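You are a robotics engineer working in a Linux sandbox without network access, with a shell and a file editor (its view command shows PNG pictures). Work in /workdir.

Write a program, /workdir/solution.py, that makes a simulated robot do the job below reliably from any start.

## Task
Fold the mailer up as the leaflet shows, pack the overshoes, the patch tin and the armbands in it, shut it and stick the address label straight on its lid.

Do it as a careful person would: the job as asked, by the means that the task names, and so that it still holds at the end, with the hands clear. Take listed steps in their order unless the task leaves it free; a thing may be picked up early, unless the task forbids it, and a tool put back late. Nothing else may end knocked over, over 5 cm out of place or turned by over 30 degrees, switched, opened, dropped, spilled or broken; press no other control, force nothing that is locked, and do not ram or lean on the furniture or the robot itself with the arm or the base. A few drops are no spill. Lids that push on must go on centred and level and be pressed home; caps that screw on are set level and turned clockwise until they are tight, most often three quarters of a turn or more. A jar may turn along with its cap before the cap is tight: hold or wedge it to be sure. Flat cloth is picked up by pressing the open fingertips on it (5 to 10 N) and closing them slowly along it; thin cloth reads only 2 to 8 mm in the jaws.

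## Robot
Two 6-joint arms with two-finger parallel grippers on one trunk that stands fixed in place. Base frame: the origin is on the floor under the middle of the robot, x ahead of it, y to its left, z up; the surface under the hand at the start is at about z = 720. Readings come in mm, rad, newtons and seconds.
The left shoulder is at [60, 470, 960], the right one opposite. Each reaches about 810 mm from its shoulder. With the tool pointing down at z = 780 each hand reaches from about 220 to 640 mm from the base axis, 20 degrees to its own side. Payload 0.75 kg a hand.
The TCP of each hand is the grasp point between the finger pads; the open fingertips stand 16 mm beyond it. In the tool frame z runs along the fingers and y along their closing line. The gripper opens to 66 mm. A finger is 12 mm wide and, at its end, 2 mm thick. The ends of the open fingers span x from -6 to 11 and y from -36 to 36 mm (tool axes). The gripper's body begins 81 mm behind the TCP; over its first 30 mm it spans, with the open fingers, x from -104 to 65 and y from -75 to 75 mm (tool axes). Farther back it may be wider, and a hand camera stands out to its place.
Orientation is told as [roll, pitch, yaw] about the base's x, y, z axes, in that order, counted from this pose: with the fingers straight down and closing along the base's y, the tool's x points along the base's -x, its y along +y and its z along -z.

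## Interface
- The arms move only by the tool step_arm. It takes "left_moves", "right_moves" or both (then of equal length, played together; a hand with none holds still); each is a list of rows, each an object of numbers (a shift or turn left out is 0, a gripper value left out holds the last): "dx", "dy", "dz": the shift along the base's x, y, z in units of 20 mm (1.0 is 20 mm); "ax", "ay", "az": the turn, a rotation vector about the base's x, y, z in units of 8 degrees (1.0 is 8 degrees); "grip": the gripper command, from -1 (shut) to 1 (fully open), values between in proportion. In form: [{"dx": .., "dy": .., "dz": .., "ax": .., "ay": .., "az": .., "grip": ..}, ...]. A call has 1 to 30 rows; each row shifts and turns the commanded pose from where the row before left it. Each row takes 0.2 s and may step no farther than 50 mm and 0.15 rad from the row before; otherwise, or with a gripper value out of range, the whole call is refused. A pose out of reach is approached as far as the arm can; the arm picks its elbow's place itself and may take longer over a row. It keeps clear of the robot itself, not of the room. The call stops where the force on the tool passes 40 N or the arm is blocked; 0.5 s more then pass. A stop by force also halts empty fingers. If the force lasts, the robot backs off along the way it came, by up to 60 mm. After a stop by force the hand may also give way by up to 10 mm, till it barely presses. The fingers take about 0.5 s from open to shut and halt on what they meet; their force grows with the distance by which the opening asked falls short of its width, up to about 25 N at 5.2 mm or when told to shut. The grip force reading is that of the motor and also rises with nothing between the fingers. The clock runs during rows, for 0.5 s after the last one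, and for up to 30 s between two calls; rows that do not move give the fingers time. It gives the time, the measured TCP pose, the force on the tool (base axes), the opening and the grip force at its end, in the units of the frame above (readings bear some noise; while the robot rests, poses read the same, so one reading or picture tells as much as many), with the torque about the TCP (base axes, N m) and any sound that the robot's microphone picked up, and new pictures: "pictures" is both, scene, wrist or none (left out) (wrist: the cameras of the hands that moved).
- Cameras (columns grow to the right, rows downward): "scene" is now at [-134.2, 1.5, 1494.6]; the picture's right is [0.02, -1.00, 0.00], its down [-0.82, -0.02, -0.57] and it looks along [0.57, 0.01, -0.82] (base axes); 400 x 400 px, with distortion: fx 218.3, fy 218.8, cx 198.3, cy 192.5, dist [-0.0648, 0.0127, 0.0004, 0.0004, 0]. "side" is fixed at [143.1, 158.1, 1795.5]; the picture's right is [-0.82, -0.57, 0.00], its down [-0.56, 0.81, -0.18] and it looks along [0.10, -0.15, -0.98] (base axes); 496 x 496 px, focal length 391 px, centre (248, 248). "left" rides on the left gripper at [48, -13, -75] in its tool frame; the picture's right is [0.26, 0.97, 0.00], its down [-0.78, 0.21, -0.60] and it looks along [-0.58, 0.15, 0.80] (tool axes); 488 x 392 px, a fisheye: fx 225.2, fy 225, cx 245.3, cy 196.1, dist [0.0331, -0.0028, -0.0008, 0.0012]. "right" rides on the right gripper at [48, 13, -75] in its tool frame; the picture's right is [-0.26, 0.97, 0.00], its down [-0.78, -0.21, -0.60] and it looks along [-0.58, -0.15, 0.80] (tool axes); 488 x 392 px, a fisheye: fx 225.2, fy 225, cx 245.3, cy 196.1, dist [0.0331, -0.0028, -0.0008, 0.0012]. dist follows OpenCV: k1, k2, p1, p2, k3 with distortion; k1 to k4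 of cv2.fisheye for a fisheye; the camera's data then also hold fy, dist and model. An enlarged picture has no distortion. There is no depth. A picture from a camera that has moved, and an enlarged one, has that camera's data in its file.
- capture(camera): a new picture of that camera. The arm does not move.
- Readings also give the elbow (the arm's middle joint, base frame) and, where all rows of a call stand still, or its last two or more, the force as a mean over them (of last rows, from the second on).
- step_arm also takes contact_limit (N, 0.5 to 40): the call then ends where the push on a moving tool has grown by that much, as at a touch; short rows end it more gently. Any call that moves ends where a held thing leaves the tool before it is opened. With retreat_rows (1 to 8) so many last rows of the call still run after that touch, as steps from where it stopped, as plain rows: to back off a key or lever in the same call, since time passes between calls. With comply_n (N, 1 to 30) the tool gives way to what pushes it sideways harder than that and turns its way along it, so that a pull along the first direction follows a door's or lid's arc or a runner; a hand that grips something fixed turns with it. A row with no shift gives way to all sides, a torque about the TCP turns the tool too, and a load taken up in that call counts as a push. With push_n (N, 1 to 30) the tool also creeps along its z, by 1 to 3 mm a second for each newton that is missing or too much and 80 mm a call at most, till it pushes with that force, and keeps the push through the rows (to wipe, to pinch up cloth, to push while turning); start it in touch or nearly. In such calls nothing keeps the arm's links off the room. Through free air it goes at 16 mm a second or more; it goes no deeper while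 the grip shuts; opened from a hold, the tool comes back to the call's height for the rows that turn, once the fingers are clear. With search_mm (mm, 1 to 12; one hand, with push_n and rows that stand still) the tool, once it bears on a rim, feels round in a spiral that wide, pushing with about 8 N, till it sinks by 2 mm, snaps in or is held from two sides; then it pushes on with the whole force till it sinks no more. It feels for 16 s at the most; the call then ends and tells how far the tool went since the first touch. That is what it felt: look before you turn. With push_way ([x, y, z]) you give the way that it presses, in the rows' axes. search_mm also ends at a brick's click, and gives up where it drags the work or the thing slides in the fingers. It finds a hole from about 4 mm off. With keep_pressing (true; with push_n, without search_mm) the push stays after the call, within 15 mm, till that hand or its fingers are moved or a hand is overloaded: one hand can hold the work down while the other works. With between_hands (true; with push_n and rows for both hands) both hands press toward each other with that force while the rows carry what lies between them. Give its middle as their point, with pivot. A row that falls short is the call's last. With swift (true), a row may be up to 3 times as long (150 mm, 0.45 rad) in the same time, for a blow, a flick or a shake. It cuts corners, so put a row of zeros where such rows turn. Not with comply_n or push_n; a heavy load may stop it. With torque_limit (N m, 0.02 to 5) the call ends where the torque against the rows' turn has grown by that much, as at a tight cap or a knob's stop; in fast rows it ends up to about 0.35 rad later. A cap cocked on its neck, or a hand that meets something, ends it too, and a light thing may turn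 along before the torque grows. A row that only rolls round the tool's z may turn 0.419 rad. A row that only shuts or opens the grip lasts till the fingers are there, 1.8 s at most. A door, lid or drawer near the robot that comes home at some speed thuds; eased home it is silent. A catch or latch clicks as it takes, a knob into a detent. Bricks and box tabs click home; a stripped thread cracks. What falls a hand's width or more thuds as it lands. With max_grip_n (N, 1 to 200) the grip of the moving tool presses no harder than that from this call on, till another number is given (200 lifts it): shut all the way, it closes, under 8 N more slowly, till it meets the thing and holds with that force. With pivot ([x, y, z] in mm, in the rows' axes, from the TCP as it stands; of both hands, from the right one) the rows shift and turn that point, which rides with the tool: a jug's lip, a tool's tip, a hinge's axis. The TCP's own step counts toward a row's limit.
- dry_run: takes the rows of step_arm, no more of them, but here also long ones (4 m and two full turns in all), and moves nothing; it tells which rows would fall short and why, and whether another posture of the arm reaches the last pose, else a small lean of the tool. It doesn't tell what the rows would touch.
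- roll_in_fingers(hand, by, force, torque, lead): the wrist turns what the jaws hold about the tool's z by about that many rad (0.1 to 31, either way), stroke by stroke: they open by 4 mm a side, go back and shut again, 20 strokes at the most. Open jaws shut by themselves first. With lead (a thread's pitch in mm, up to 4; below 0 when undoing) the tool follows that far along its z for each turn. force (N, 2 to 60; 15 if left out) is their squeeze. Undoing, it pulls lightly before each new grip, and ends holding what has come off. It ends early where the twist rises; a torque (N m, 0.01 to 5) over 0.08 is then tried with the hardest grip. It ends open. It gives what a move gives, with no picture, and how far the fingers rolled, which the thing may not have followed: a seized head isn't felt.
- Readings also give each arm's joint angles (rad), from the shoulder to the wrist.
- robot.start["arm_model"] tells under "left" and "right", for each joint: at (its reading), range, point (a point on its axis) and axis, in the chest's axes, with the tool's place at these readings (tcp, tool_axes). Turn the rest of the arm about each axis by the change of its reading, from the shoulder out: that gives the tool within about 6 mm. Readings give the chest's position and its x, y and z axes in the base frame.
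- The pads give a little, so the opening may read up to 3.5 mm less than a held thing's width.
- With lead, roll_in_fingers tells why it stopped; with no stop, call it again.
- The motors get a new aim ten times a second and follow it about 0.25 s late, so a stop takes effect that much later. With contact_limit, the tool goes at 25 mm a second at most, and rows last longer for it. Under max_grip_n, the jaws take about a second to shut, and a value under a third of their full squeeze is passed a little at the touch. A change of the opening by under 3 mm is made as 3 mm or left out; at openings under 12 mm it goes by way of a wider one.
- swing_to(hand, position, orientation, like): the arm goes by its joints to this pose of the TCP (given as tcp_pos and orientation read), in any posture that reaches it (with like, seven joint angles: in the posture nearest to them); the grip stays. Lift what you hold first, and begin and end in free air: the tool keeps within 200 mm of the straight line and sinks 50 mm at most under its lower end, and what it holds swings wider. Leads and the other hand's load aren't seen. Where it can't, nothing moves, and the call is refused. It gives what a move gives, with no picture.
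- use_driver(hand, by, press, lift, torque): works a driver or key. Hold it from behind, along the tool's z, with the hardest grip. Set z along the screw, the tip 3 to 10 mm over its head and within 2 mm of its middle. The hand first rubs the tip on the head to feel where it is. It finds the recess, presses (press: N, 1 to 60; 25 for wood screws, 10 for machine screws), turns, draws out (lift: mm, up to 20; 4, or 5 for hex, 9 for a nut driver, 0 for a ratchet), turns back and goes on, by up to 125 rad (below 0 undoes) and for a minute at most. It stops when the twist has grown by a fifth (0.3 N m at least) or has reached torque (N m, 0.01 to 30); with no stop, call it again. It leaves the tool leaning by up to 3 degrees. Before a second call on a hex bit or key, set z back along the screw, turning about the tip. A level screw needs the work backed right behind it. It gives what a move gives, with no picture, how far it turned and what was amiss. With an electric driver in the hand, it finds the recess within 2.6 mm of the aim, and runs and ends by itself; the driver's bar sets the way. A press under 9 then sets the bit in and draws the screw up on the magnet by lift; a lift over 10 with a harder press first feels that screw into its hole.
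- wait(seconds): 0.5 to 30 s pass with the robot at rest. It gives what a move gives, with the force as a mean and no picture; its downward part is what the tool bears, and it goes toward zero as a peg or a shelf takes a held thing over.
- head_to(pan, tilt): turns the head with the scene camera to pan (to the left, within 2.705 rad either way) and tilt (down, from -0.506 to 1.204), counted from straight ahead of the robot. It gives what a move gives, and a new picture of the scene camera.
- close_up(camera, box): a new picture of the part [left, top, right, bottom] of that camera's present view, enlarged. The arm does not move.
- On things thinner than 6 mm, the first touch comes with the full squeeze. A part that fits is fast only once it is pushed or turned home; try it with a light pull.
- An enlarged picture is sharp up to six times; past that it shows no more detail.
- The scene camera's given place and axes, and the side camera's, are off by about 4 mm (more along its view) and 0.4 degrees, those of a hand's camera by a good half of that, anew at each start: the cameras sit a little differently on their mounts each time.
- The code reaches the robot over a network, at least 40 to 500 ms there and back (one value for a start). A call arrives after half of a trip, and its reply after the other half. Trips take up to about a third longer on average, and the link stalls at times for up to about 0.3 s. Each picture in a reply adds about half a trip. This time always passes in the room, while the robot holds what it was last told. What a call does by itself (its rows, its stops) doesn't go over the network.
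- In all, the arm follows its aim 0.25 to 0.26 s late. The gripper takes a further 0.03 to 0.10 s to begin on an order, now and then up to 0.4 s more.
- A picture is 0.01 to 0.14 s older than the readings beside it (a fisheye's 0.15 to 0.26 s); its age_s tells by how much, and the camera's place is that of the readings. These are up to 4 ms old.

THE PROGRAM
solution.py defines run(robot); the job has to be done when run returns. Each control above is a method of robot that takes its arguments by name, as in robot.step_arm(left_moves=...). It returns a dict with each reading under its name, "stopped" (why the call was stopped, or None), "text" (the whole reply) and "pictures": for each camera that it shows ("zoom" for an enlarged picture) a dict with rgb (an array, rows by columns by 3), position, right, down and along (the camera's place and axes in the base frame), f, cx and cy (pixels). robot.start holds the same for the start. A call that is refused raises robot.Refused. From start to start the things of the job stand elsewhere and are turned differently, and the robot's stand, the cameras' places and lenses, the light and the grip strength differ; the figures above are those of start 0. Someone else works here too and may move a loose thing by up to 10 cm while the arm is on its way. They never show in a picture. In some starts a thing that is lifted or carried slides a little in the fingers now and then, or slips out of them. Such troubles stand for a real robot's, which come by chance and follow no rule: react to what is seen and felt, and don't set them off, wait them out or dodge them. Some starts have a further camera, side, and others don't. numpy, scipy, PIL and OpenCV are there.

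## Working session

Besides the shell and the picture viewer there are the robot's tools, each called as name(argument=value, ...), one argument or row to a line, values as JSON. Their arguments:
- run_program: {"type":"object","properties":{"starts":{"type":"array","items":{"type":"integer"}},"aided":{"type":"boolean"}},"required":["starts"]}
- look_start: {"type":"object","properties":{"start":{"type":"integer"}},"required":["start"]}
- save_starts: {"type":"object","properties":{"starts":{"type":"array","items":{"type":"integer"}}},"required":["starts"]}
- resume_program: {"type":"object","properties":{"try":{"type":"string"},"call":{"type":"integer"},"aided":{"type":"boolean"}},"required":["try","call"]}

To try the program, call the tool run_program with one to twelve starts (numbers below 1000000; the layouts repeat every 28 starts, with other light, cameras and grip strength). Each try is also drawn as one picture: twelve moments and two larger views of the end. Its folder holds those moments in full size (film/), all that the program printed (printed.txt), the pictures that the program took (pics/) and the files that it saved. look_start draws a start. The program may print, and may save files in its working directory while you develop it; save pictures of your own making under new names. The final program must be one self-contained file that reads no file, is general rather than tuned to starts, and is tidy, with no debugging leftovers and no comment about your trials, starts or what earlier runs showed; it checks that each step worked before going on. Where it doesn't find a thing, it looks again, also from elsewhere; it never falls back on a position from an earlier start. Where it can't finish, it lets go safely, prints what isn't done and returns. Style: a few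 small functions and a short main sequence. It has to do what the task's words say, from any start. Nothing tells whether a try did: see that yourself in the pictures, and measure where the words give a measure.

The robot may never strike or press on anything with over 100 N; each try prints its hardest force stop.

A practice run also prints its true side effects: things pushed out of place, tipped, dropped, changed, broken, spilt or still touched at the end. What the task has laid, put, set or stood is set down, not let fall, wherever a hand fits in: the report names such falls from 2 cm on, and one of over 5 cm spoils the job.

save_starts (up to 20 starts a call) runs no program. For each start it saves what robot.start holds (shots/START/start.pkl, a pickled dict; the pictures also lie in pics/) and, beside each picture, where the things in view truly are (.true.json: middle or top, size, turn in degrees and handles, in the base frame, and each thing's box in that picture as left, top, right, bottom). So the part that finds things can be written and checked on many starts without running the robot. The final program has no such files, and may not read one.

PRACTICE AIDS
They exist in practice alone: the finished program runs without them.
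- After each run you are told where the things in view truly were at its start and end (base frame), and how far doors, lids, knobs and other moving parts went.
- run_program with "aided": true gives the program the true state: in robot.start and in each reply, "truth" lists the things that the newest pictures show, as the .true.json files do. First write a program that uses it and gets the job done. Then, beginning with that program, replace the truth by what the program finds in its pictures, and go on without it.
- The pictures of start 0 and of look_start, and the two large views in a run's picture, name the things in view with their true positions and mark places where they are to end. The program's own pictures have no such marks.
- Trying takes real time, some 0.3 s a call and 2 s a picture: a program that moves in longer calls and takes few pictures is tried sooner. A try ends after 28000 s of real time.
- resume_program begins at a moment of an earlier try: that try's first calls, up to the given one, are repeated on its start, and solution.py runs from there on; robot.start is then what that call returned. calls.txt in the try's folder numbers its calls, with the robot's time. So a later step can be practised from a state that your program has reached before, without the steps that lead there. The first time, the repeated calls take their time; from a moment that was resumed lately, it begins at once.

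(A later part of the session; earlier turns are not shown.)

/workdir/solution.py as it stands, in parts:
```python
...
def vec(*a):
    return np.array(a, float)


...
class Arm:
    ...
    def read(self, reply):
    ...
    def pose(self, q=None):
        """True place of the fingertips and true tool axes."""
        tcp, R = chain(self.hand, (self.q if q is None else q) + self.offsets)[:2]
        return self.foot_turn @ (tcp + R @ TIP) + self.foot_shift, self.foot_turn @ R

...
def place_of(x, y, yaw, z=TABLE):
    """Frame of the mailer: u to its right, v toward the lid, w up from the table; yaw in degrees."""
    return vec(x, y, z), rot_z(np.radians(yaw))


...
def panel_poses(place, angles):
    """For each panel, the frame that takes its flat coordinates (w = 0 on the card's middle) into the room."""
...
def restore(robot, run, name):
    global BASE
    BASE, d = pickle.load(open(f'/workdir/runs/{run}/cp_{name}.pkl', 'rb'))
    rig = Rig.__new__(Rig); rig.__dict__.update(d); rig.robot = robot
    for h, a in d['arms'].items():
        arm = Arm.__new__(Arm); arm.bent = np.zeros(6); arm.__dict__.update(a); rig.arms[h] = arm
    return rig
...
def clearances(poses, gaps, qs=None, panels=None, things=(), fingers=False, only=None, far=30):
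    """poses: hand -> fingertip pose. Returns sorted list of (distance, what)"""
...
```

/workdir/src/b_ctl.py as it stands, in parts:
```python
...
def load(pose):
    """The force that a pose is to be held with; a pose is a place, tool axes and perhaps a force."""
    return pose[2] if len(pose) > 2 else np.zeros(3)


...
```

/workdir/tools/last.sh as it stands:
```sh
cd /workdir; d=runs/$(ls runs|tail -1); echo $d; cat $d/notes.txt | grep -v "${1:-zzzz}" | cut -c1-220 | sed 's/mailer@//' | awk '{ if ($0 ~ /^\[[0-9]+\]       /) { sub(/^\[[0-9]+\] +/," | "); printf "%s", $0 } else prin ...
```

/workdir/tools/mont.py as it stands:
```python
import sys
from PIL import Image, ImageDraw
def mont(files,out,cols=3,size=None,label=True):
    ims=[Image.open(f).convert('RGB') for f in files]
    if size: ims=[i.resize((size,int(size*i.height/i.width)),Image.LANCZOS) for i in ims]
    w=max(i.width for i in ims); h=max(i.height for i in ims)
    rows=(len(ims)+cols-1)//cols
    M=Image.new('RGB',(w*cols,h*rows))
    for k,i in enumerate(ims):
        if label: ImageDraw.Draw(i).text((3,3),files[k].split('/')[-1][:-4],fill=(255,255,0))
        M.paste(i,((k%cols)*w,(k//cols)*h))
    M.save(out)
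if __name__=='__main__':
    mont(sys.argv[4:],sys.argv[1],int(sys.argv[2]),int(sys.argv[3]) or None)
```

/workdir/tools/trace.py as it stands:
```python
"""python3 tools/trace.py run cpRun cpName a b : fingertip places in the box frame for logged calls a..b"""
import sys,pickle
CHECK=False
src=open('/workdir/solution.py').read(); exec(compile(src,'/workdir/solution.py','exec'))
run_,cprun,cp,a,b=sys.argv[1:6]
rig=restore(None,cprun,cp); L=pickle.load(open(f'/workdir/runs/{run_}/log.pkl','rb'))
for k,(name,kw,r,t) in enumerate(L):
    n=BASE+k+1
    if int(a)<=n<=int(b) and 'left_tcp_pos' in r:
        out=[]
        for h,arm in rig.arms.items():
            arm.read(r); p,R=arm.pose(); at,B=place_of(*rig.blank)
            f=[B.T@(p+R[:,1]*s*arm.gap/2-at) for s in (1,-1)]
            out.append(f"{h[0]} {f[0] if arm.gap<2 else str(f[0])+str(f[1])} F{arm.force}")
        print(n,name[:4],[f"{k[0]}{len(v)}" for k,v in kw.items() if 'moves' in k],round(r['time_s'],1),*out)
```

resume_program(
  try="045_start9",
  call=111,
  aided=true,
)

```text
start 9: the program ran to its end; ended at 425 s after 106 calls; force stops 0; side effects: mailer is still touched; mailer front is still touched; picture: runs/046_start9/film.png
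truly, at the start (base frame, mm): mailer middle [333.0, 29.0, 721.0], turned -91.0 degrees; overshoes middle [394.0, 490.0, 737.0], turned 93.0 degrees; mailer inside top [337.0, 29.0, 723.0], turned -91.0 degrees; patch tin middle [415.0, 392.0, 737.0], turned 9.0 degrees; armbands middle [418.0, 314.0, 737.0], turned 14.0 degrees; address label middle [368.0, -263.0, 795.0], turned -118.0 degrees; mailer front wall middle [247.0, 30.0, 721.0], turned to 0.0 degrees (shut 90.0, open 0.0); mailer right front ear middle [247.0, -83.0, 721.0], turned to -0.0 degrees (shut 90.0, open 0.0); small order board middle [408.0, 406.0, 724.0], turned 9.0 degrees; mailer right outer wall middle [331.0, -96.0, 721.0], turned to -0.0 degrees (shut 90.0, open 0.0); mailer back wall middle [418.0, 29.0, 721.0], turned to -0.0 degrees (shut 90.0, open 0.0); mailer left front ear middle [250.0, 144.0, 721.0], turned to -0.0 degrees (shut 90.0, open 0.0); mailer left outer wall middle [334.0, 154.0, 721.0], turned to -0.0 degrees (shut 90.0, open 0.0); mailer right wall top middle [331.0, -130.0, 721.0], turned to 0.0 degrees (shut 90.0, open 0.0); mailer right back ear middle [416.0, -85.0, 721.0], turned to 0.0 degrees (shut 90.0, open 0.0); mailer left wall top middle [334.0, 189.0, 721.0], turned to 0.0 degrees (shut 90.0, open 0.0)
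truly, at the end (base frame, mm): mailer middle [325.0, 16.0, 721.0], turned -78.0 degrees; overshoes middle [394.0, 490.0, 737.0], turned 93.0 degrees; mailer inside top [329.0, 16.0, 723.0], turned -78.0 degrees; patch tin middle [415.0, 392.0, 737.0], turned 9.0 degrees; armbands middle [418.0, 314.0, 737.0], turned 14.0 degrees; address label middle [368.0, -263.0, 795.0], turned -118.0 degrees; mailer front wall middle [269.0, 4.0, 753.0], turned to 83.8 degrees (shut 90.0, open 0.0); mailer right front ear middle [293.0, -108.0, 751.0], turned to 0.1 degrees (shut 90.0, open 0.0); mailer right outer wall middle [351.0, -107.0, 722.0], turned to 0.1 degrees (shut 90.0, open 0.0); mailer back wall middle [385.0, 28.0, 752.0], turned to 77.1 degrees (shut 90.0, open 0.0); mailer right wall top middle [359.0, -141.0, 722.0], turned to -0.2 degrees (shut 90.0, open 0.0); mailer right back ear middle [410.0, -83.0, 751.0], turned to -3.6 degrees (shut 90.0, open 0.0); mailer left front ear middle [258.0, 114.0, 753.0], turned to 30.9 degrees (shut 90.0, open 0.0); mailer right inner wall middle [366.0, -174.0, 722.0], turned to 0.6 degrees (shut 90.0, open 0.0); mailer lid middle [403.0, 32.0, 834.0], turned to 0.4 degrees (shut 90.0, open 0.0); mailer right lid wing middle [425.0, -71.0, 834.0], turned to 0.1 degrees (shut 90.0, open 0.0)
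truly, parts that move: mailer front wall turns from 90 (shut) to 0 (open) degrees: 0 at the start, 0 to 87.5 on the way, 83.8 at the end; mailer right front ear turns from 90 (shut) to 0 (open) degrees: -0 at the start, -0 to 0.2 on the way, 0.1 at the end; mailer right outer wall turns from 90 (shut) to 0 (open) degrees: -0 at the start, -0.1 to 0.9 on the way, 0.1 at the end; mailer back wall turns from 90 (shut) to 0 (open) degrees: -0 at the start, -0 to 143.5 on the way, 77.1 at the end; mailer left front ear turns from 90 (shut) to 0 (open) degrees: -0 at the start, -0 to 58 on the way, 30.9 at the end; mailer left outer wall turns from 90 (shut) to 0 (open) degrees: -0 at the start, -0.1 to 0.2 on the way, -0 at the end; mailer right wall top turns from 90 (shut) to 0 (open) degrees: 0 at the start, -1.1 to 0.5 on the way, -0.2 at the end; mailer right back ear turns from 90 (shut) to 0 (open) degrees: 0 at the start, -16 to 0.2 on the way, -3.6 at the end
cp dragged 122
cp lifted 154
cp front 164
cp back 208
cp taken 217
```

```bash
sh /workdir/tools/last.sh
```

```text
runs/046_start9

[111] route [368.  28. -90.] [32, 34, 31, 22, 13, 9, 3, 7]
[117]   CLEAR drag:745<move_ahead:784 {'R rail-lid': 5, 'R rail-R wing': 6}
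[122] look bawa=34 [365.0, 25.0, 722.0],-89.0,0
[122] CHECKPOINT dragged
[129] look Lwato=14 Linwa=3 bawa=34 [365.0, 25.0, 721.0],-89.0,0
[131] push [142.4 -79.   -0.2] [-6.4 21.1 18.5] 66.1 | Lwato=14 Linwa=3 bawa=34 [366.0, 27.0, 721.0],-89.0,0
[134] pried [120.  -79.7  40.5] [-1.4  1.9 -7.8] 66.1 | Lfrea=18 Lwato=14 Linwa=3 bawa=34 [366.0, 28.0, 721.0],-89.0,0
[137] look Lfrea=18 Lwato=14 Linwa=3 bawa=34 [366.0, 28.0, 721.0],-89.0,0
[145] look Lfrea=29 bawa=34 Lwato=14 Linwa=3 [363.0, 20.0, 721.0],-89.0,0
[147] pinched [ 97.  -99.4  10.8] [ 2.  -1.9  0.6] 2.0 | Lfrea=52 bawa=34 Lwato=14 Linwa=3 [363.0, 20.0, 721.0],-89.0,0
[150] lifted [ 96.7 -84.7  34.6] [-8.9  3.9 -0.7] 3.2 | Lfrea=58 frwa=32 bawa=34 Lwato=14 Linwa=3 [363.0, 21.0, 721.0],-89.0,0
[154] look frwa=15 bawa=34 Lfrea=31 Lwato=14 Linwa=3 [363.0, 21.0, 721.0],-89.0,0
[154] CHECKPOINT lifted
[156]   CLEAR raise_front_wall:872<part2:1204 {'L rail-deck': 5}
[159] up [ 39.8 -55.8  49. ] [-9.9  8.8  3.7] 41.5 | frwa=88 Lfrea=31 bawa=34 Rouwa=1 Lwato=13 Linwa=3 [364.0, 20.0, 721.0],-89.0,0
[162] look frwa=48 bawa=34 Lfrea=31 Rouwa=1 Lwato=13 [364.0, 20.0, 721.0],-89.0,0
[164] CHECKPOINT front
[172] look frwa=48 Lliwi=2 bawa=34 Lfrea=31 [361.0, 20.0, 721.0],-89.0,0
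[182] look Lliwi=-23 li=2 bawa=57 [343.0, 16.0, 722.0],-80.0,0
[183] over [56.8 12.1 44.7] [-8.7 11.4  8.6] 0.0 | Rwato=-1 Rinwa=1 Lliwi=-24 bawa=134 li=1 [340.0, 16.0, 722.0],-79.0,0
[186] [53.6 17.7 34.8] [-2.8 -0.2 -7.4]
[188] [54.3 14.3 33. ] [-3.8 -0.3 -4.2]
[190] [54.8 12.1 33. ] [-3.7 -0.6 -1. ]
[192] [55.5  9.8 39. ] [-2.3 -0.9 -6.7]
[194] [52.2 13.  34.9] [-2.9  0.1 -6.3]
[196] [53.4 12.2 33.4] [-3.   0.6 -3.7]
[198] [54.5 11.2 32.3] [-2.5  0.6  0. ]
[200] [57.5  9.8 37.4] [-1.  -0.7 -3.3]
[200] held [57.5  9.8 37.4] [ 3.  -2.4 -6.5] 0.0 | Rwato=-1 Rinwa=1 Lbaea=-4 bawa=135 Lliwi=-24 Rbaea=-4 li=1 [328.0, 16.0, 722.0],-75.0,0
[202]   CLEAR set_crease:912<crease_back_wall:934 {'L fish-L wing': 0, 'L rail-flap': 1}
[208] look Linwa=3 Rinwa=1 Lliwi=-24 Lfrea=31 Lwato=14 Rbaea=-4 [324.0, 11.0, 722.0],-77.0,0
[208] CHECKPOINT back
[209]   CLEAR take_front_wall:887<part2:1206 swing {'R finger-flap': 0}
[210]   CLEAR take_front_wall:888<part2:1206 {'R fish-flap': 0, 'R rail-flap': 0, 'R fish-lid': 0, 'R motor-flap': 0}
[211]   CLEAR take_front_wall:889<part2:1206 {'R fish-lid': 0, 'R motor-flap': 0, 'R mount-lid': 0, 'R rail-deck': -1, 'R fish-flap': 0}
[212]   CLEAR take_front_wall:890<part2:1206 {'R fish-lid': 0, 'R motor-flap': 0, 'R rail-flap': 0, 'R d405-R wing': 0, 'R mount-lid': 0, 'R fish-flap': 0}
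[213] up [ 29.  -48.8   3.5] [-10.8 -11.9  11.3] 12.5 | frwa=76 bawa=78 Rbaea=-4 Lfrea=31 li=1 [326.0, 15.0, 721.0],-78.0,0
[215]   CLEAR take_front_wall:893<part2:1206 {'R d405-R wing': 0, 'R motor-flap': 0, 'R mount-R wing': 0, 'R fish-flap': 0, 'R fish-lid': 0}
[216] taken [ 32.3 -54.6   3.3] [ -9.9 -17.3  19.1] 3.8 | frwa=84 bawa=77 Rbaea=-4 Lfrea=31 [325.0, 16.0, 721.0],-78.0,0
[217] CHECKPOINT taken
```

```bash
cd /workdir && python3 tools/trace.py 046_start9 046_start9 front 0 0; python3 - <<'EOF'
import pickle
L=pickle.load(open('runs/046_start9/log.pkl','rb'))
for k,(name,kw,r,t) in enumerate(L):
    n=112+k
    if 170<=n<=184 and 'left_tcp_pos' in r: print(n,name[:4],[(k[0],len(v)) for k,v in kw.items() if 'moves' in k],r['time_s'],r['left_tcp_pos'],r['left_force'],r['right_tcp_pos'],r['right_force'])
EOF
ls runs/046_start9/film runs/046_start9/pics | head -60
```

```text
170 step [('r', 6)] 333.1 [548.4, 208.0, 834.0] [-6.9, 1.5, 5.2] [334.1, 4.1, 748.6] [-9.5, -17.6, 5.4]
171 step [('r', 4)] 334.7 [548.5, 208.0, 834.0] [-7.7, 0.0, 4.2] [335.1, 4.8, 740.8] [4.4, 12.2, 16.2]
173 step [('l', 15)] 338.7 [548.5, 116.8, 797.2] [-12.5, 9.2, 8.4] [335.5, 4.6, 740.8] [2.0, 9.7, 15.3]
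174 step [('l', 19)] 343.2 [407.1, 91.7, 843.9] [22.4, -8.8, -0.2] [335.0, 4.9, 740.8] [0.9, 5.9, 16.3]
175 wait [] 345.9 [406.4, 91.7, 843.8] [19.1, -8.0, 0.7] [334.6, 4.8, 740.8] [-0.1, 5.5, 15.8]
176 step [('l', 8)] 348.2 [500.4, 99.9, 829.3] [-13.3, 6.0, 5.2] [334.6, 4.7, 740.8] [0.7, 5.5, 15.8]
177 step [('r', 3)] 349.5 [500.9, 99.8, 829.1] [-13.6, 6.4, 5.2] [333.4, 1.3, 758.6] [6.4, 11.9, -8.4]
178 step [('r', 2)] 350.6 [501.2, 99.8, 829.1] [-11.9, 5.0, 4.3] [333.6, 1.0, 759.0] [5.8, 12.6, -8.3]
179 step [('r', 30)] 357.3 [502.5, 99.5, 829.0] [-7.1, 3.5, 3.8] [325.8, -178.6, 857.5] [7.1, 12.9, -5.8]
180 step [('r', 6)] 359.2 [502.7, 99.6, 828.9] [-6.8, 2.5, 2.9] [354.2, -166.2, 748.3] [-4.9, -7.9, 7.5]
181 step [('r', 4)] 360.7 [502.8, 99.6, 828.8] [-6.4, 2.8, 3.3] [356.1, -166.4, 743.1] [1.4, -0.2, 16.5]
183 step [('l', 24)] 366.6 [350.4, 79.4, 785.9] [-8.7, 11.4, 8.6] [356.1, -166.3, 742.9] [0.4, 0.3, 16.5]
runs/046_start9/film:
00_78s.png
01_94s.png
02_106s.png
03_128s.png
04_151s.png
05_170s.png
06_203s.png
07_228s.png
08_272s.png
09_322s.png
10_367s.png
11_425s.png

runs/046_start9/pics:
143_zoom.json
143_zoom.png
156_zoom.json
156_zoom.png
164_zoom.json
164_zoom.png
167_zoom.json
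167_zoom.png
170_zoom.json
170_zoom.png
173_zoom.json
173_zoom.png
182_zoom.json
182_zoom.png
185_zoom.json
185_zoom.png
188_zoom.json
188_zoom.png
191_zoom.json
191_zoom.png
198_zoom.json
198_zoom.png
201_zoom.json
201_zoom.png
212_zoom.json
212_zoom.png
223_zoom.json
223_zoom.png
226_zoom.json
226_zoom.png
244_zoom.json
244_zoom.png
251_zoom.json
251_zoom.png
258_zoom.json
258_zoom.png
261_zoom.json
261_zoom.png
```

```bash
cd /workdir && python3 tools/mont.py /tmp/m.png 3 430 runs/046_start9/pics/212_zoom.png runs/046_start9/pics/223_zoom.png runs/046_start9/pics/226_zoom.png runs/046_start9/pics/244_zoom.png runs/046_start9/pics/251_zoom.png runs/046_start9/pics/261_zoom.png; cat > /tmp/c.py <<'EOF'
import sys,pickle
CHECK=False
src=open('/workdir/solution.py').read(); exec(compile(src,'/workdir/solution.py','exec'))
rig=restore(None,'046_start9','front'); L=pickle.load(open('/workdir/runs/046_start9/log.pkl','rb'))
r=L[174-112][2]
for a in rig.arms.values(): a.read(r)
for blank in (vec(358,22,-88.5),vec(340,18,-79.5)):
  for b in (90,95,100,105):
    print(b,[(round(d),w) for d,w in clearances({h:a.pose() for h,a in rig.arms.items()},{'left':0,'right':0},None,panel_poses(place_of(*blank),{'back':b,'front':48,'left front ear':31}),fingers=True)[:6] if d<8])
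EOF
python3 /tmp/c.py
```

```text
90 [(0, 'left finger-left wing'), (0, 'left finger-lid'), (0, 'right finger-base'), (4, 'left finger-flap')]
95 [(0, 'left finger-left wing'), (0, 'left finger-lid'), (0, 'right finger-base')]
100 [(0, 'left finger-lid'), (0, 'right finger-base'), (0, 'left finger-left wing'), (2, 'right rail-lid')]
105 [(0, 'right finger-base'), (0, 'right rail-lid'), (5, 'left finger-lid'), (7, 'left finger-left wing')]
90 [(0, 'right finger-base'), (3, 'right rail-lid'), (5, 'left finger-lid'), (5, 'left finger-left wing')]
95 [(0, 'right finger-base'), (0, 'right rail-lid')]
100 [(0, 'right finger-base'), (0, 'right rail-lid')]
105 [(0, 'right finger-base'), (0, 'right rail-lid'), (3, 'right wrist-flap'), (5, 'right motor-flap'), (7, 'right motor-lid')]
```

View /tmp/m.png

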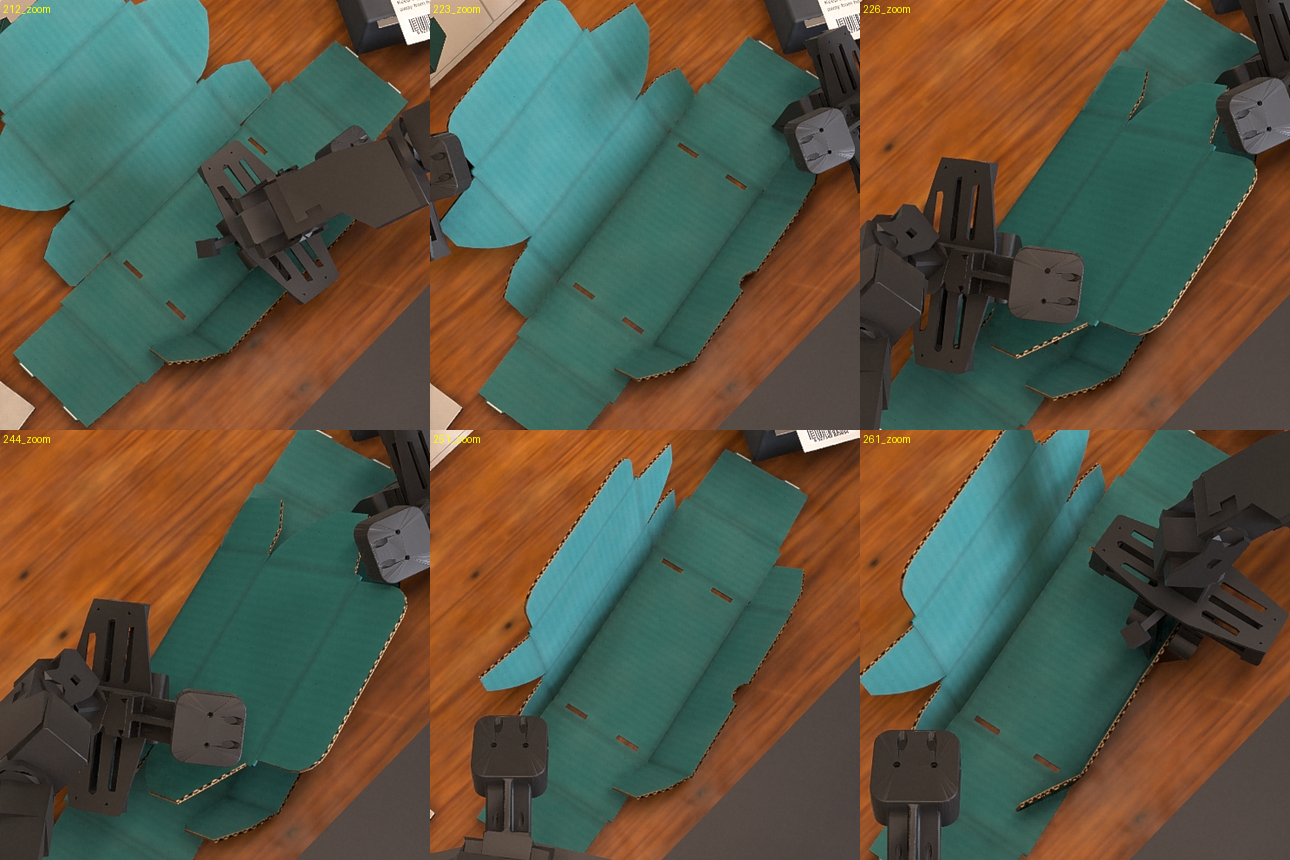

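```bash
cd /workdir; wc -l src/*.py tools/*
```

```text
   92 src/a_kin.py
  200 src/b_ctl.py
  285 src/c_vis.py
  192 src/d_box.py
  160 src/dev.py
  230 src/e_fold.py
   14 src/exp.py
   39 src/f_sides.py
   42 tools/fake.py
    1 tools/last.sh
   26 tools/layouts.py
   81 tools/lib0.py
    1 tools/mk.sh
   14 tools/mont.py
  175 tools/plan.py
   31 tools/stiff.py
   15 tools/trace.py
    6 tools/truth.py
   87 tools/vis0.py
 1691 total
```

```bash
cd /workdir; cat src/a_kin.py src/b_ctl.py
```

```text
import cv2
import numpy as np
from scipy.ndimage import map_coordinates
from scipy.optimize import least_squares
from scipy.spatial.transform import Rotation

# ---------------------------------------------------------------- kinematics

SIDE = {"right": 1, "left": -1}
DOWN = np.diag([-1.0, 1.0, -1.0])                       # tool axes with the fingers straight down
FLANGE = np.array([[0, 0, 1], [0, 1, 0], [-1, 0, 0.0]])  # tool axes in the last link's axes
TIP = np.array([3.8, 0.0, 16.0])                        # middle of the fingers' ends, from the TCP
HAND = 199.7                                            # wrist to TCP
LIMITS = np.array([[-3.0, -1.75, 0.7, -2.93, 0.2, -2.93], [3.0, 1.18, 3.05, 2.93, 2.14, 2.93]])
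FRICTION = np.radians([0.18, 1.08, 0.56, 0.25, 0.25, 0.2])  # how far each joint trails its command
STIFFNESS = 1000.0 * np.array([130, 280, 440, 120, 150, 30])   # of the joints, N mm per rad
TABLE = 720.0


class Trouble(Exception):
    """A step could not be done."""


def vec(*a):
    return np.array(a, float)


def unit(v):
    return v / (np.linalg.norm(v, axis=-1, keepdims=True) + 1e-12)


def rot_x(a):
    c, s = np.cos(a), np.sin(a)
    return np.array([[1, 0, 0], [0, c, -s], [0, s, c]])


def rot_y(a):
    c, s = np.cos(a), np.sin(a)
    return np.array([[c, 0, s], [0, 1, 0], [-s, 0, c]])


def rot_z(a):
    c, s = np.cos(a), np.sin(a)
    return np.array([[c, -s, 0], [s, c, 0], [0, 0, 1]])


def turn(w):
    return cv2.Rodrigues(np.asarray(w, float))[0]


def turn_of(R):
    return Rotation.from_matrix(R).as_rotvec()


def tool(toward=0.0, lean=0.0, yaw=None):
    """Tool axes: fingers down, turned by yaw, then leant so that they point toward an azimuth (degrees)."""
    a = np.radians(toward)
    return turn(np.radians(lean) * vec(np.sin(a), -np.cos(a), 0)) @ rot_z(a if yaw is None else np.radians(yaw)) @ DOWN


def chain(hand, q):
    """TCP, tool axes, and the points and axes of the joints."""
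    s = SIDE[hand]
    shoulder = vec(60, -470 * s, 960)
    waist = rot_z(s * q[0])
    elbow = shoulder + waist @ rot_y(q[1]) @ vec(60, 0, 300)
    fore = waist @ rot_y(q[1] + q[2] - np.pi / 2)
    wrist = elbow + 300 * fore[:, 0]
    rolled = fore @ rot_x(s * q[3])
    last = rolled @ rot_y(q[4]) @ rot_x(s * q[5])
    points = np.array([shoulder, shoulder, elbow, wrist, wrist, wrist])
    axes = np.array([s * waist[:, 2], waist[:, 1], waist[:, 1], s * fore[:, 0], rolled[:, 1], s * last[:, 0]])
    return wrist + HAND * last[:, 0], last @ FLANGE, points, axes


def joints_for(hand, tcp, R, near=None):
    """Joint angles for a TCP pose, with the wrist as in 'near' or else bent forward; None if the arm is too short."""
    s = SIDE[hand]
    last = R @ FLANGE.T
    w = tcp - HAND * last[:, 0] - vec(60, -470 * s, 960)
    a, r, upper, bend = np.arctan2(w[1], w[0]), np.hypot(w[0], w[1]), np.hypot(60, 300), np.arctan2(60, 300)
    d = np.hypot(r, w[2])
    if d > upper + 299:
        return None
    q2 = np.pi / 2 - np.arctan2(w[2], r) - np.arccos((upper**2 + d * d - 300**2) / (2 * upper * d)) - bend
    q3 = np.pi - np.arccos((upper**2 + 300**2 - d * d) / (2 * upper * 300)) + bend
    M = (rot_z(a) @ rot_y(q2 + q3 - np.pi / 2)).T @ last
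    both = [vec(s * a, q2, q3, s * np.arctan2(g * M[1, 0], -g * M[2, 0]), g * np.arccos(np.clip(M[0, 0], -1, 1)),
                s * np.arctan2(g * M[0, 1], g * M[0, 2])) for g in (1, -1)]
    return both[0] if near is None else min(both, key=lambda q: np.abs(q - near)[3:].sum())


# ---------------------------------------------------------------- moving the arms

class Arm:
    """One arm: where its fingertips truly are, and what to command so that they get to a goal."""

    def __init__(self, hand, reply):
        self.hand = hand
        self.set_errors(np.zeros(18))
        self.opening = 66.0
        self.q = np.delete(reply[hand + "_joint angles"], 2)
        self.command = (reply[hand + "_tcp_pos"] + vec(0, 0, 4), DOWN)
        self.drift = np.zeros(6)        # what the joints' commands are off by, learned in free motion
        self.bent = np.zeros(6)         # what they are ahead by in order to exert a force
        self.read(reply)
        self.aim = self.q
        self.goal = self.pose()

    def read(self, reply):
        tcp = np.array(reply[self.hand + "_tcp_pos"])
        R = Rotation.from_euler("xyz", reply[self.hand + "_orientation"]).as_matrix() @ DOWN
        told = np.delete(reply[self.hand + "_joint angles"], 2)
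        fine = joints_for(self.hand, tcp, R, told)
        self.q = told if fine is None or np.abs(fine - told).max() > 0.02 else fine
        self.gap = reply[self.hand + "_opening"]
        self.force = np.array(reply[self.hand + "_force"])

    def set_errors(self, errors):
        """Joint offsets, shift and turn of the arm's foot, shift and turn of its camera (mm, degrees)."""
        self.offsets, self.mount = np.radians(errors[:6]), errors[12:]
        self.foot_turn = turn(np.radians(errors[9:12]))
        foot = vec(60, -470 * SIDE[self.hand], 960)
        self.foot_shift = errors[6:9] + foot - self.foot_turn @ foot

    def pose(self, q=None):
        """True place of the fingertips and true tool axes."""
        tcp, R = chain(self.hand, (self.q if q is None else q) + self.offsets)[:2]
        return self.foot_turn @ (tcp + R @ TIP) + self.foot_shift, self.foot_turn @ R

    def solve(self, p, R, near=None):
        """Joint readings that put the fingertips here, leant a little where the joints ask for it; None if out of reach."""
        back = self.foot_turn.T
        q = joints_for(self.hand, back @ (p - R @ TIP - self.foot_shift), back @ R)
        if q is not None:
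            q = q - self.offsets
            if np.all((q > LIMITS[0]) & (q < LIMITS[1])) and (near is None or np.abs(q - near).max() < 1.5):
                return q
        if near is None:
            out = unit((p - vec(60, -470 * SIDE[self.hand], 0)) * [1, 1, 0])
            near = q if q is not None else self.solve(p - 40 * out, R)

        def misfit(q):
            at, axes = self.pose(q)
            return np.r_[at - p, 10 * turn_of(axes @ R.T), 0.3 * (q - near)]

        if near is not None:
            fit = least_squares(misfit, np.clip(near, LIMITS[0] + 1e-3, LIMITS[1] - 1e-3), bounds=LIMITS, x_scale=0.1, max_nfev=25)
            if np.linalg.norm(fit.fun[:3]) < 1 and np.linalg.norm(fit.fun[3:6]) < 5:
                return fit.x

    def joints(self, pose, near=None):
        q = self.solve(*pose[:2], near)
        if q is None:
            raise Trouble(f"the {self.hand} hand cannot reach {pose[0].round()}")
        return q

    def slack(self):
        """By how much each joint's command leads the joint."""
        told = joints_for(self.hand, *self.command, self.q)
        return np.zeros(6) if told is None else told - self.q - self.drift - self.bent

    def commands(self, path):
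        """Command poses for a path of joint angles and fingertip forces: each joint is led by its friction and its load."""
        lead, before, out = np.clip(self.slack(), -FRICTION, FRICTION), self.q + self.bent, []
        for q, force in path:
            tcp, _, points, axes = chain(self.hand, q)
            self.bent = np.cross(axes, tcp - points) @ force / STIFFNESS
            lead = np.clip(lead + 12 * (q + self.bent - before) + [0, force[2] < -1, 0, 0, 0, 0], -FRICTION, FRICTION)
            before = q + self.bent
            out.append(chain(self.hand, before + lead + self.drift)[:2])
        self.lead, self.aim = lead, path[-1][0]
        return out

    def learn(self):
        """After a free motion: put what is left of the error down to the commands."""
        slack = self.slack()
        sliding = np.abs(self.lead) > 0.99 * FRICTION
        extra = np.where(sliding, slack - self.lead, slack - np.clip(slack, -FRICTION, FRICTION))
        self.drift += 0.8 * np.clip(extra, -0.03, 0.03)


def load(pose):
    """The force that a pose is to be held with; a pose is a place, tool axes and perhaps a force."""
    return pose[2] if len(pose) > 2 else np.zeros(3)


def between(a, b, t):
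    return a[0] + t * (b[0] - a[0]), turn(t * turn_of(b[1] @ a[1].T)) @ a[1], load(a) + t * (load(b) - load(a))


def apart(a, b):
    return np.linalg.norm(np.r_[b[0] - a[0], 1.3 * (load(b) - load(a))]), np.linalg.norm(turn_of(b[1] @ a[1].T))


class Rig:
    """The robot, moved by true fingertip poses."""

    def __init__(self, robot):
        self.robot = robot
        self.arms = {hand: Arm(hand, robot.start) for hand in SIDE}
        self.sounds = []

    def call(self, name, **args):
        reply = getattr(self.robot, name)(**args)
        if "left_tcp_pos" in reply:
            for arm in self.arms.values():
                arm.read(reply)
        return reply

    def play(self, paths, jaws={}):
        """Send joint paths of equal length, one row for each point; jaws gives openings to reach on the way."""
        poses = {hand: self.arms[hand].commands(path) for hand, path in paths.items()}
        rows = {hand: [] for hand in paths}
        at = {hand: self.arms[hand].command for hand in paths}
        count = len(next(iter(poses.values())))
        for k in range(count):
            for hand, mm in jaws.items():
                self.arms[hand].opening += (mm - self.arms[hand].opening) / (count - k)
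            gaps = [apart(at[hand], poses[hand][k]) for hand in paths]
            parts = int(max(max(d / 48, a / 0.145) for d, a in gaps)) + 1
            for hand in paths:
                shift, spin = poses[hand][k][0] - at[hand][0], turn_of(poses[hand][k][1] @ at[hand][1].T)
                values = np.r_[shift / 20 / parts, np.degrees(spin) / 8 / parts, self.arms[hand].opening / 33 - 1]
                rows[hand] += [dict(zip(("dx", "dy", "dz", "ax", "ay", "az", "grip"), values.tolist()))] * parts
                at[hand] = poses[hand][k]
        for k in range(0, len(next(iter(rows.values()))), 30):
            reply = self.call("step_arm", **{hand + "_moves": r[k:k + 30] for hand, r in rows.items()})
            if reply["stopped"] or "out of reach" in reply["text"]:
                for hand in paths:
                    arm = self.arms[hand]
                    arm.command, arm.goal, arm.aim = chain(hand, arm.q)[:2], arm.pose(), arm.q
                    arm.drift, arm.bent = np.zeros(6), np.zeros(6)
                raise Trouble("the arm was stopped: " + str(reply["stopped"] or "out of reach"))
        for hand in paths:
            self.arms[hand].command = at[hand]
        return reply

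    def move(self, step=20.0, free=True, jaws={}, **ways):
        """Move hands along straight lines through fingertip poses; each hand gets equally many."""
        ways = {hand: [self.arms[hand].goal] + (w if isinstance(w, list) else [w]) for hand, w in ways.items()}
        paths = {hand: [] for hand in ways}
        for k in range(1, len(next(iter(ways.values())))):
            gaps = [apart(w[k - 1], w[k]) for w in ways.values()]
            n = int(max(max(d / step, a / min(0.13, step / 100)) for d, a in gaps)) + 1
            t = 0.0
            while t < 0.9999:
                now = {hand: paths[hand][-1][0] if paths[hand] else self.arms[hand].aim for hand in ways}
                for part in (1 / n, 0.5 / n, 0.25 / n):
                    later = min(1.0, t + part)
                    then = {hand: self.arms[hand].joints(between(w[k - 1], w[k], later), now[hand]) for hand, w in ways.items()}
                    if max(np.abs(then[hand] - now[hand]).max() for hand in ways) < 0.2:
                        break
                t = later
                for hand, w in ways.items():
                    paths[hand].append((then[hand], between(w[k - 1], w[k], t)[2]))
        reply = self.play(paths, jaws)
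        for hand, w in ways.items():
            self.arms[hand].goal = w[-1]
            if free is True or (free and hand in free):
                self.arms[hand].learn()
        return reply

    def swing(self, **goals):
        """Move hands through free air by their joints, with the wrist in its usual posture."""
        ends = {hand: self.arms[hand].joints(goal) for hand, goal in goals.items()}
        n = int(max(np.max(np.abs(q - self.arms[hand].q) / [0.07, 0.07, 0.08, 0.13, 0.13, 0.13])
                    for hand, q in ends.items())) + 1
        self.play({hand: [(q, np.zeros(3)) for q in np.linspace(self.arms[hand].q, end, n + 1)[1:]] for hand, end in ends.items()})
        for hand, goal in goals.items():
            self.arms[hand].goal = goal
            self.arms[hand].learn()

    def miss(self, hand):
        return self.arms[hand].pose()[0] - self.arms[hand].goal[0]

    def settle(self, *hands, within=1.0, tries=4):
        """Correct free hands until they are at their goals."""
        for _ in range(tries):
            off = [hand for hand in hands if np.linalg.norm(self.miss(hand)) > within]
            if not off:
                return
            self.move(**{hand: self.arms[hand].goal for hand in off})

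    def grip(self, force=200, **openings):
        """Set the jaws' opening in mm and their greatest force, with the arms at rest."""
        for hand, mm in openings.items():
            self.arms[hand].opening = float(np.clip(mm, 0, 66))
        return self.call("step_arm", **{hand + "_moves": [{"grip": self.arms[hand].opening / 33 - 1}] * 2
                                        for hand in openings}, max_grip_n=force)
```

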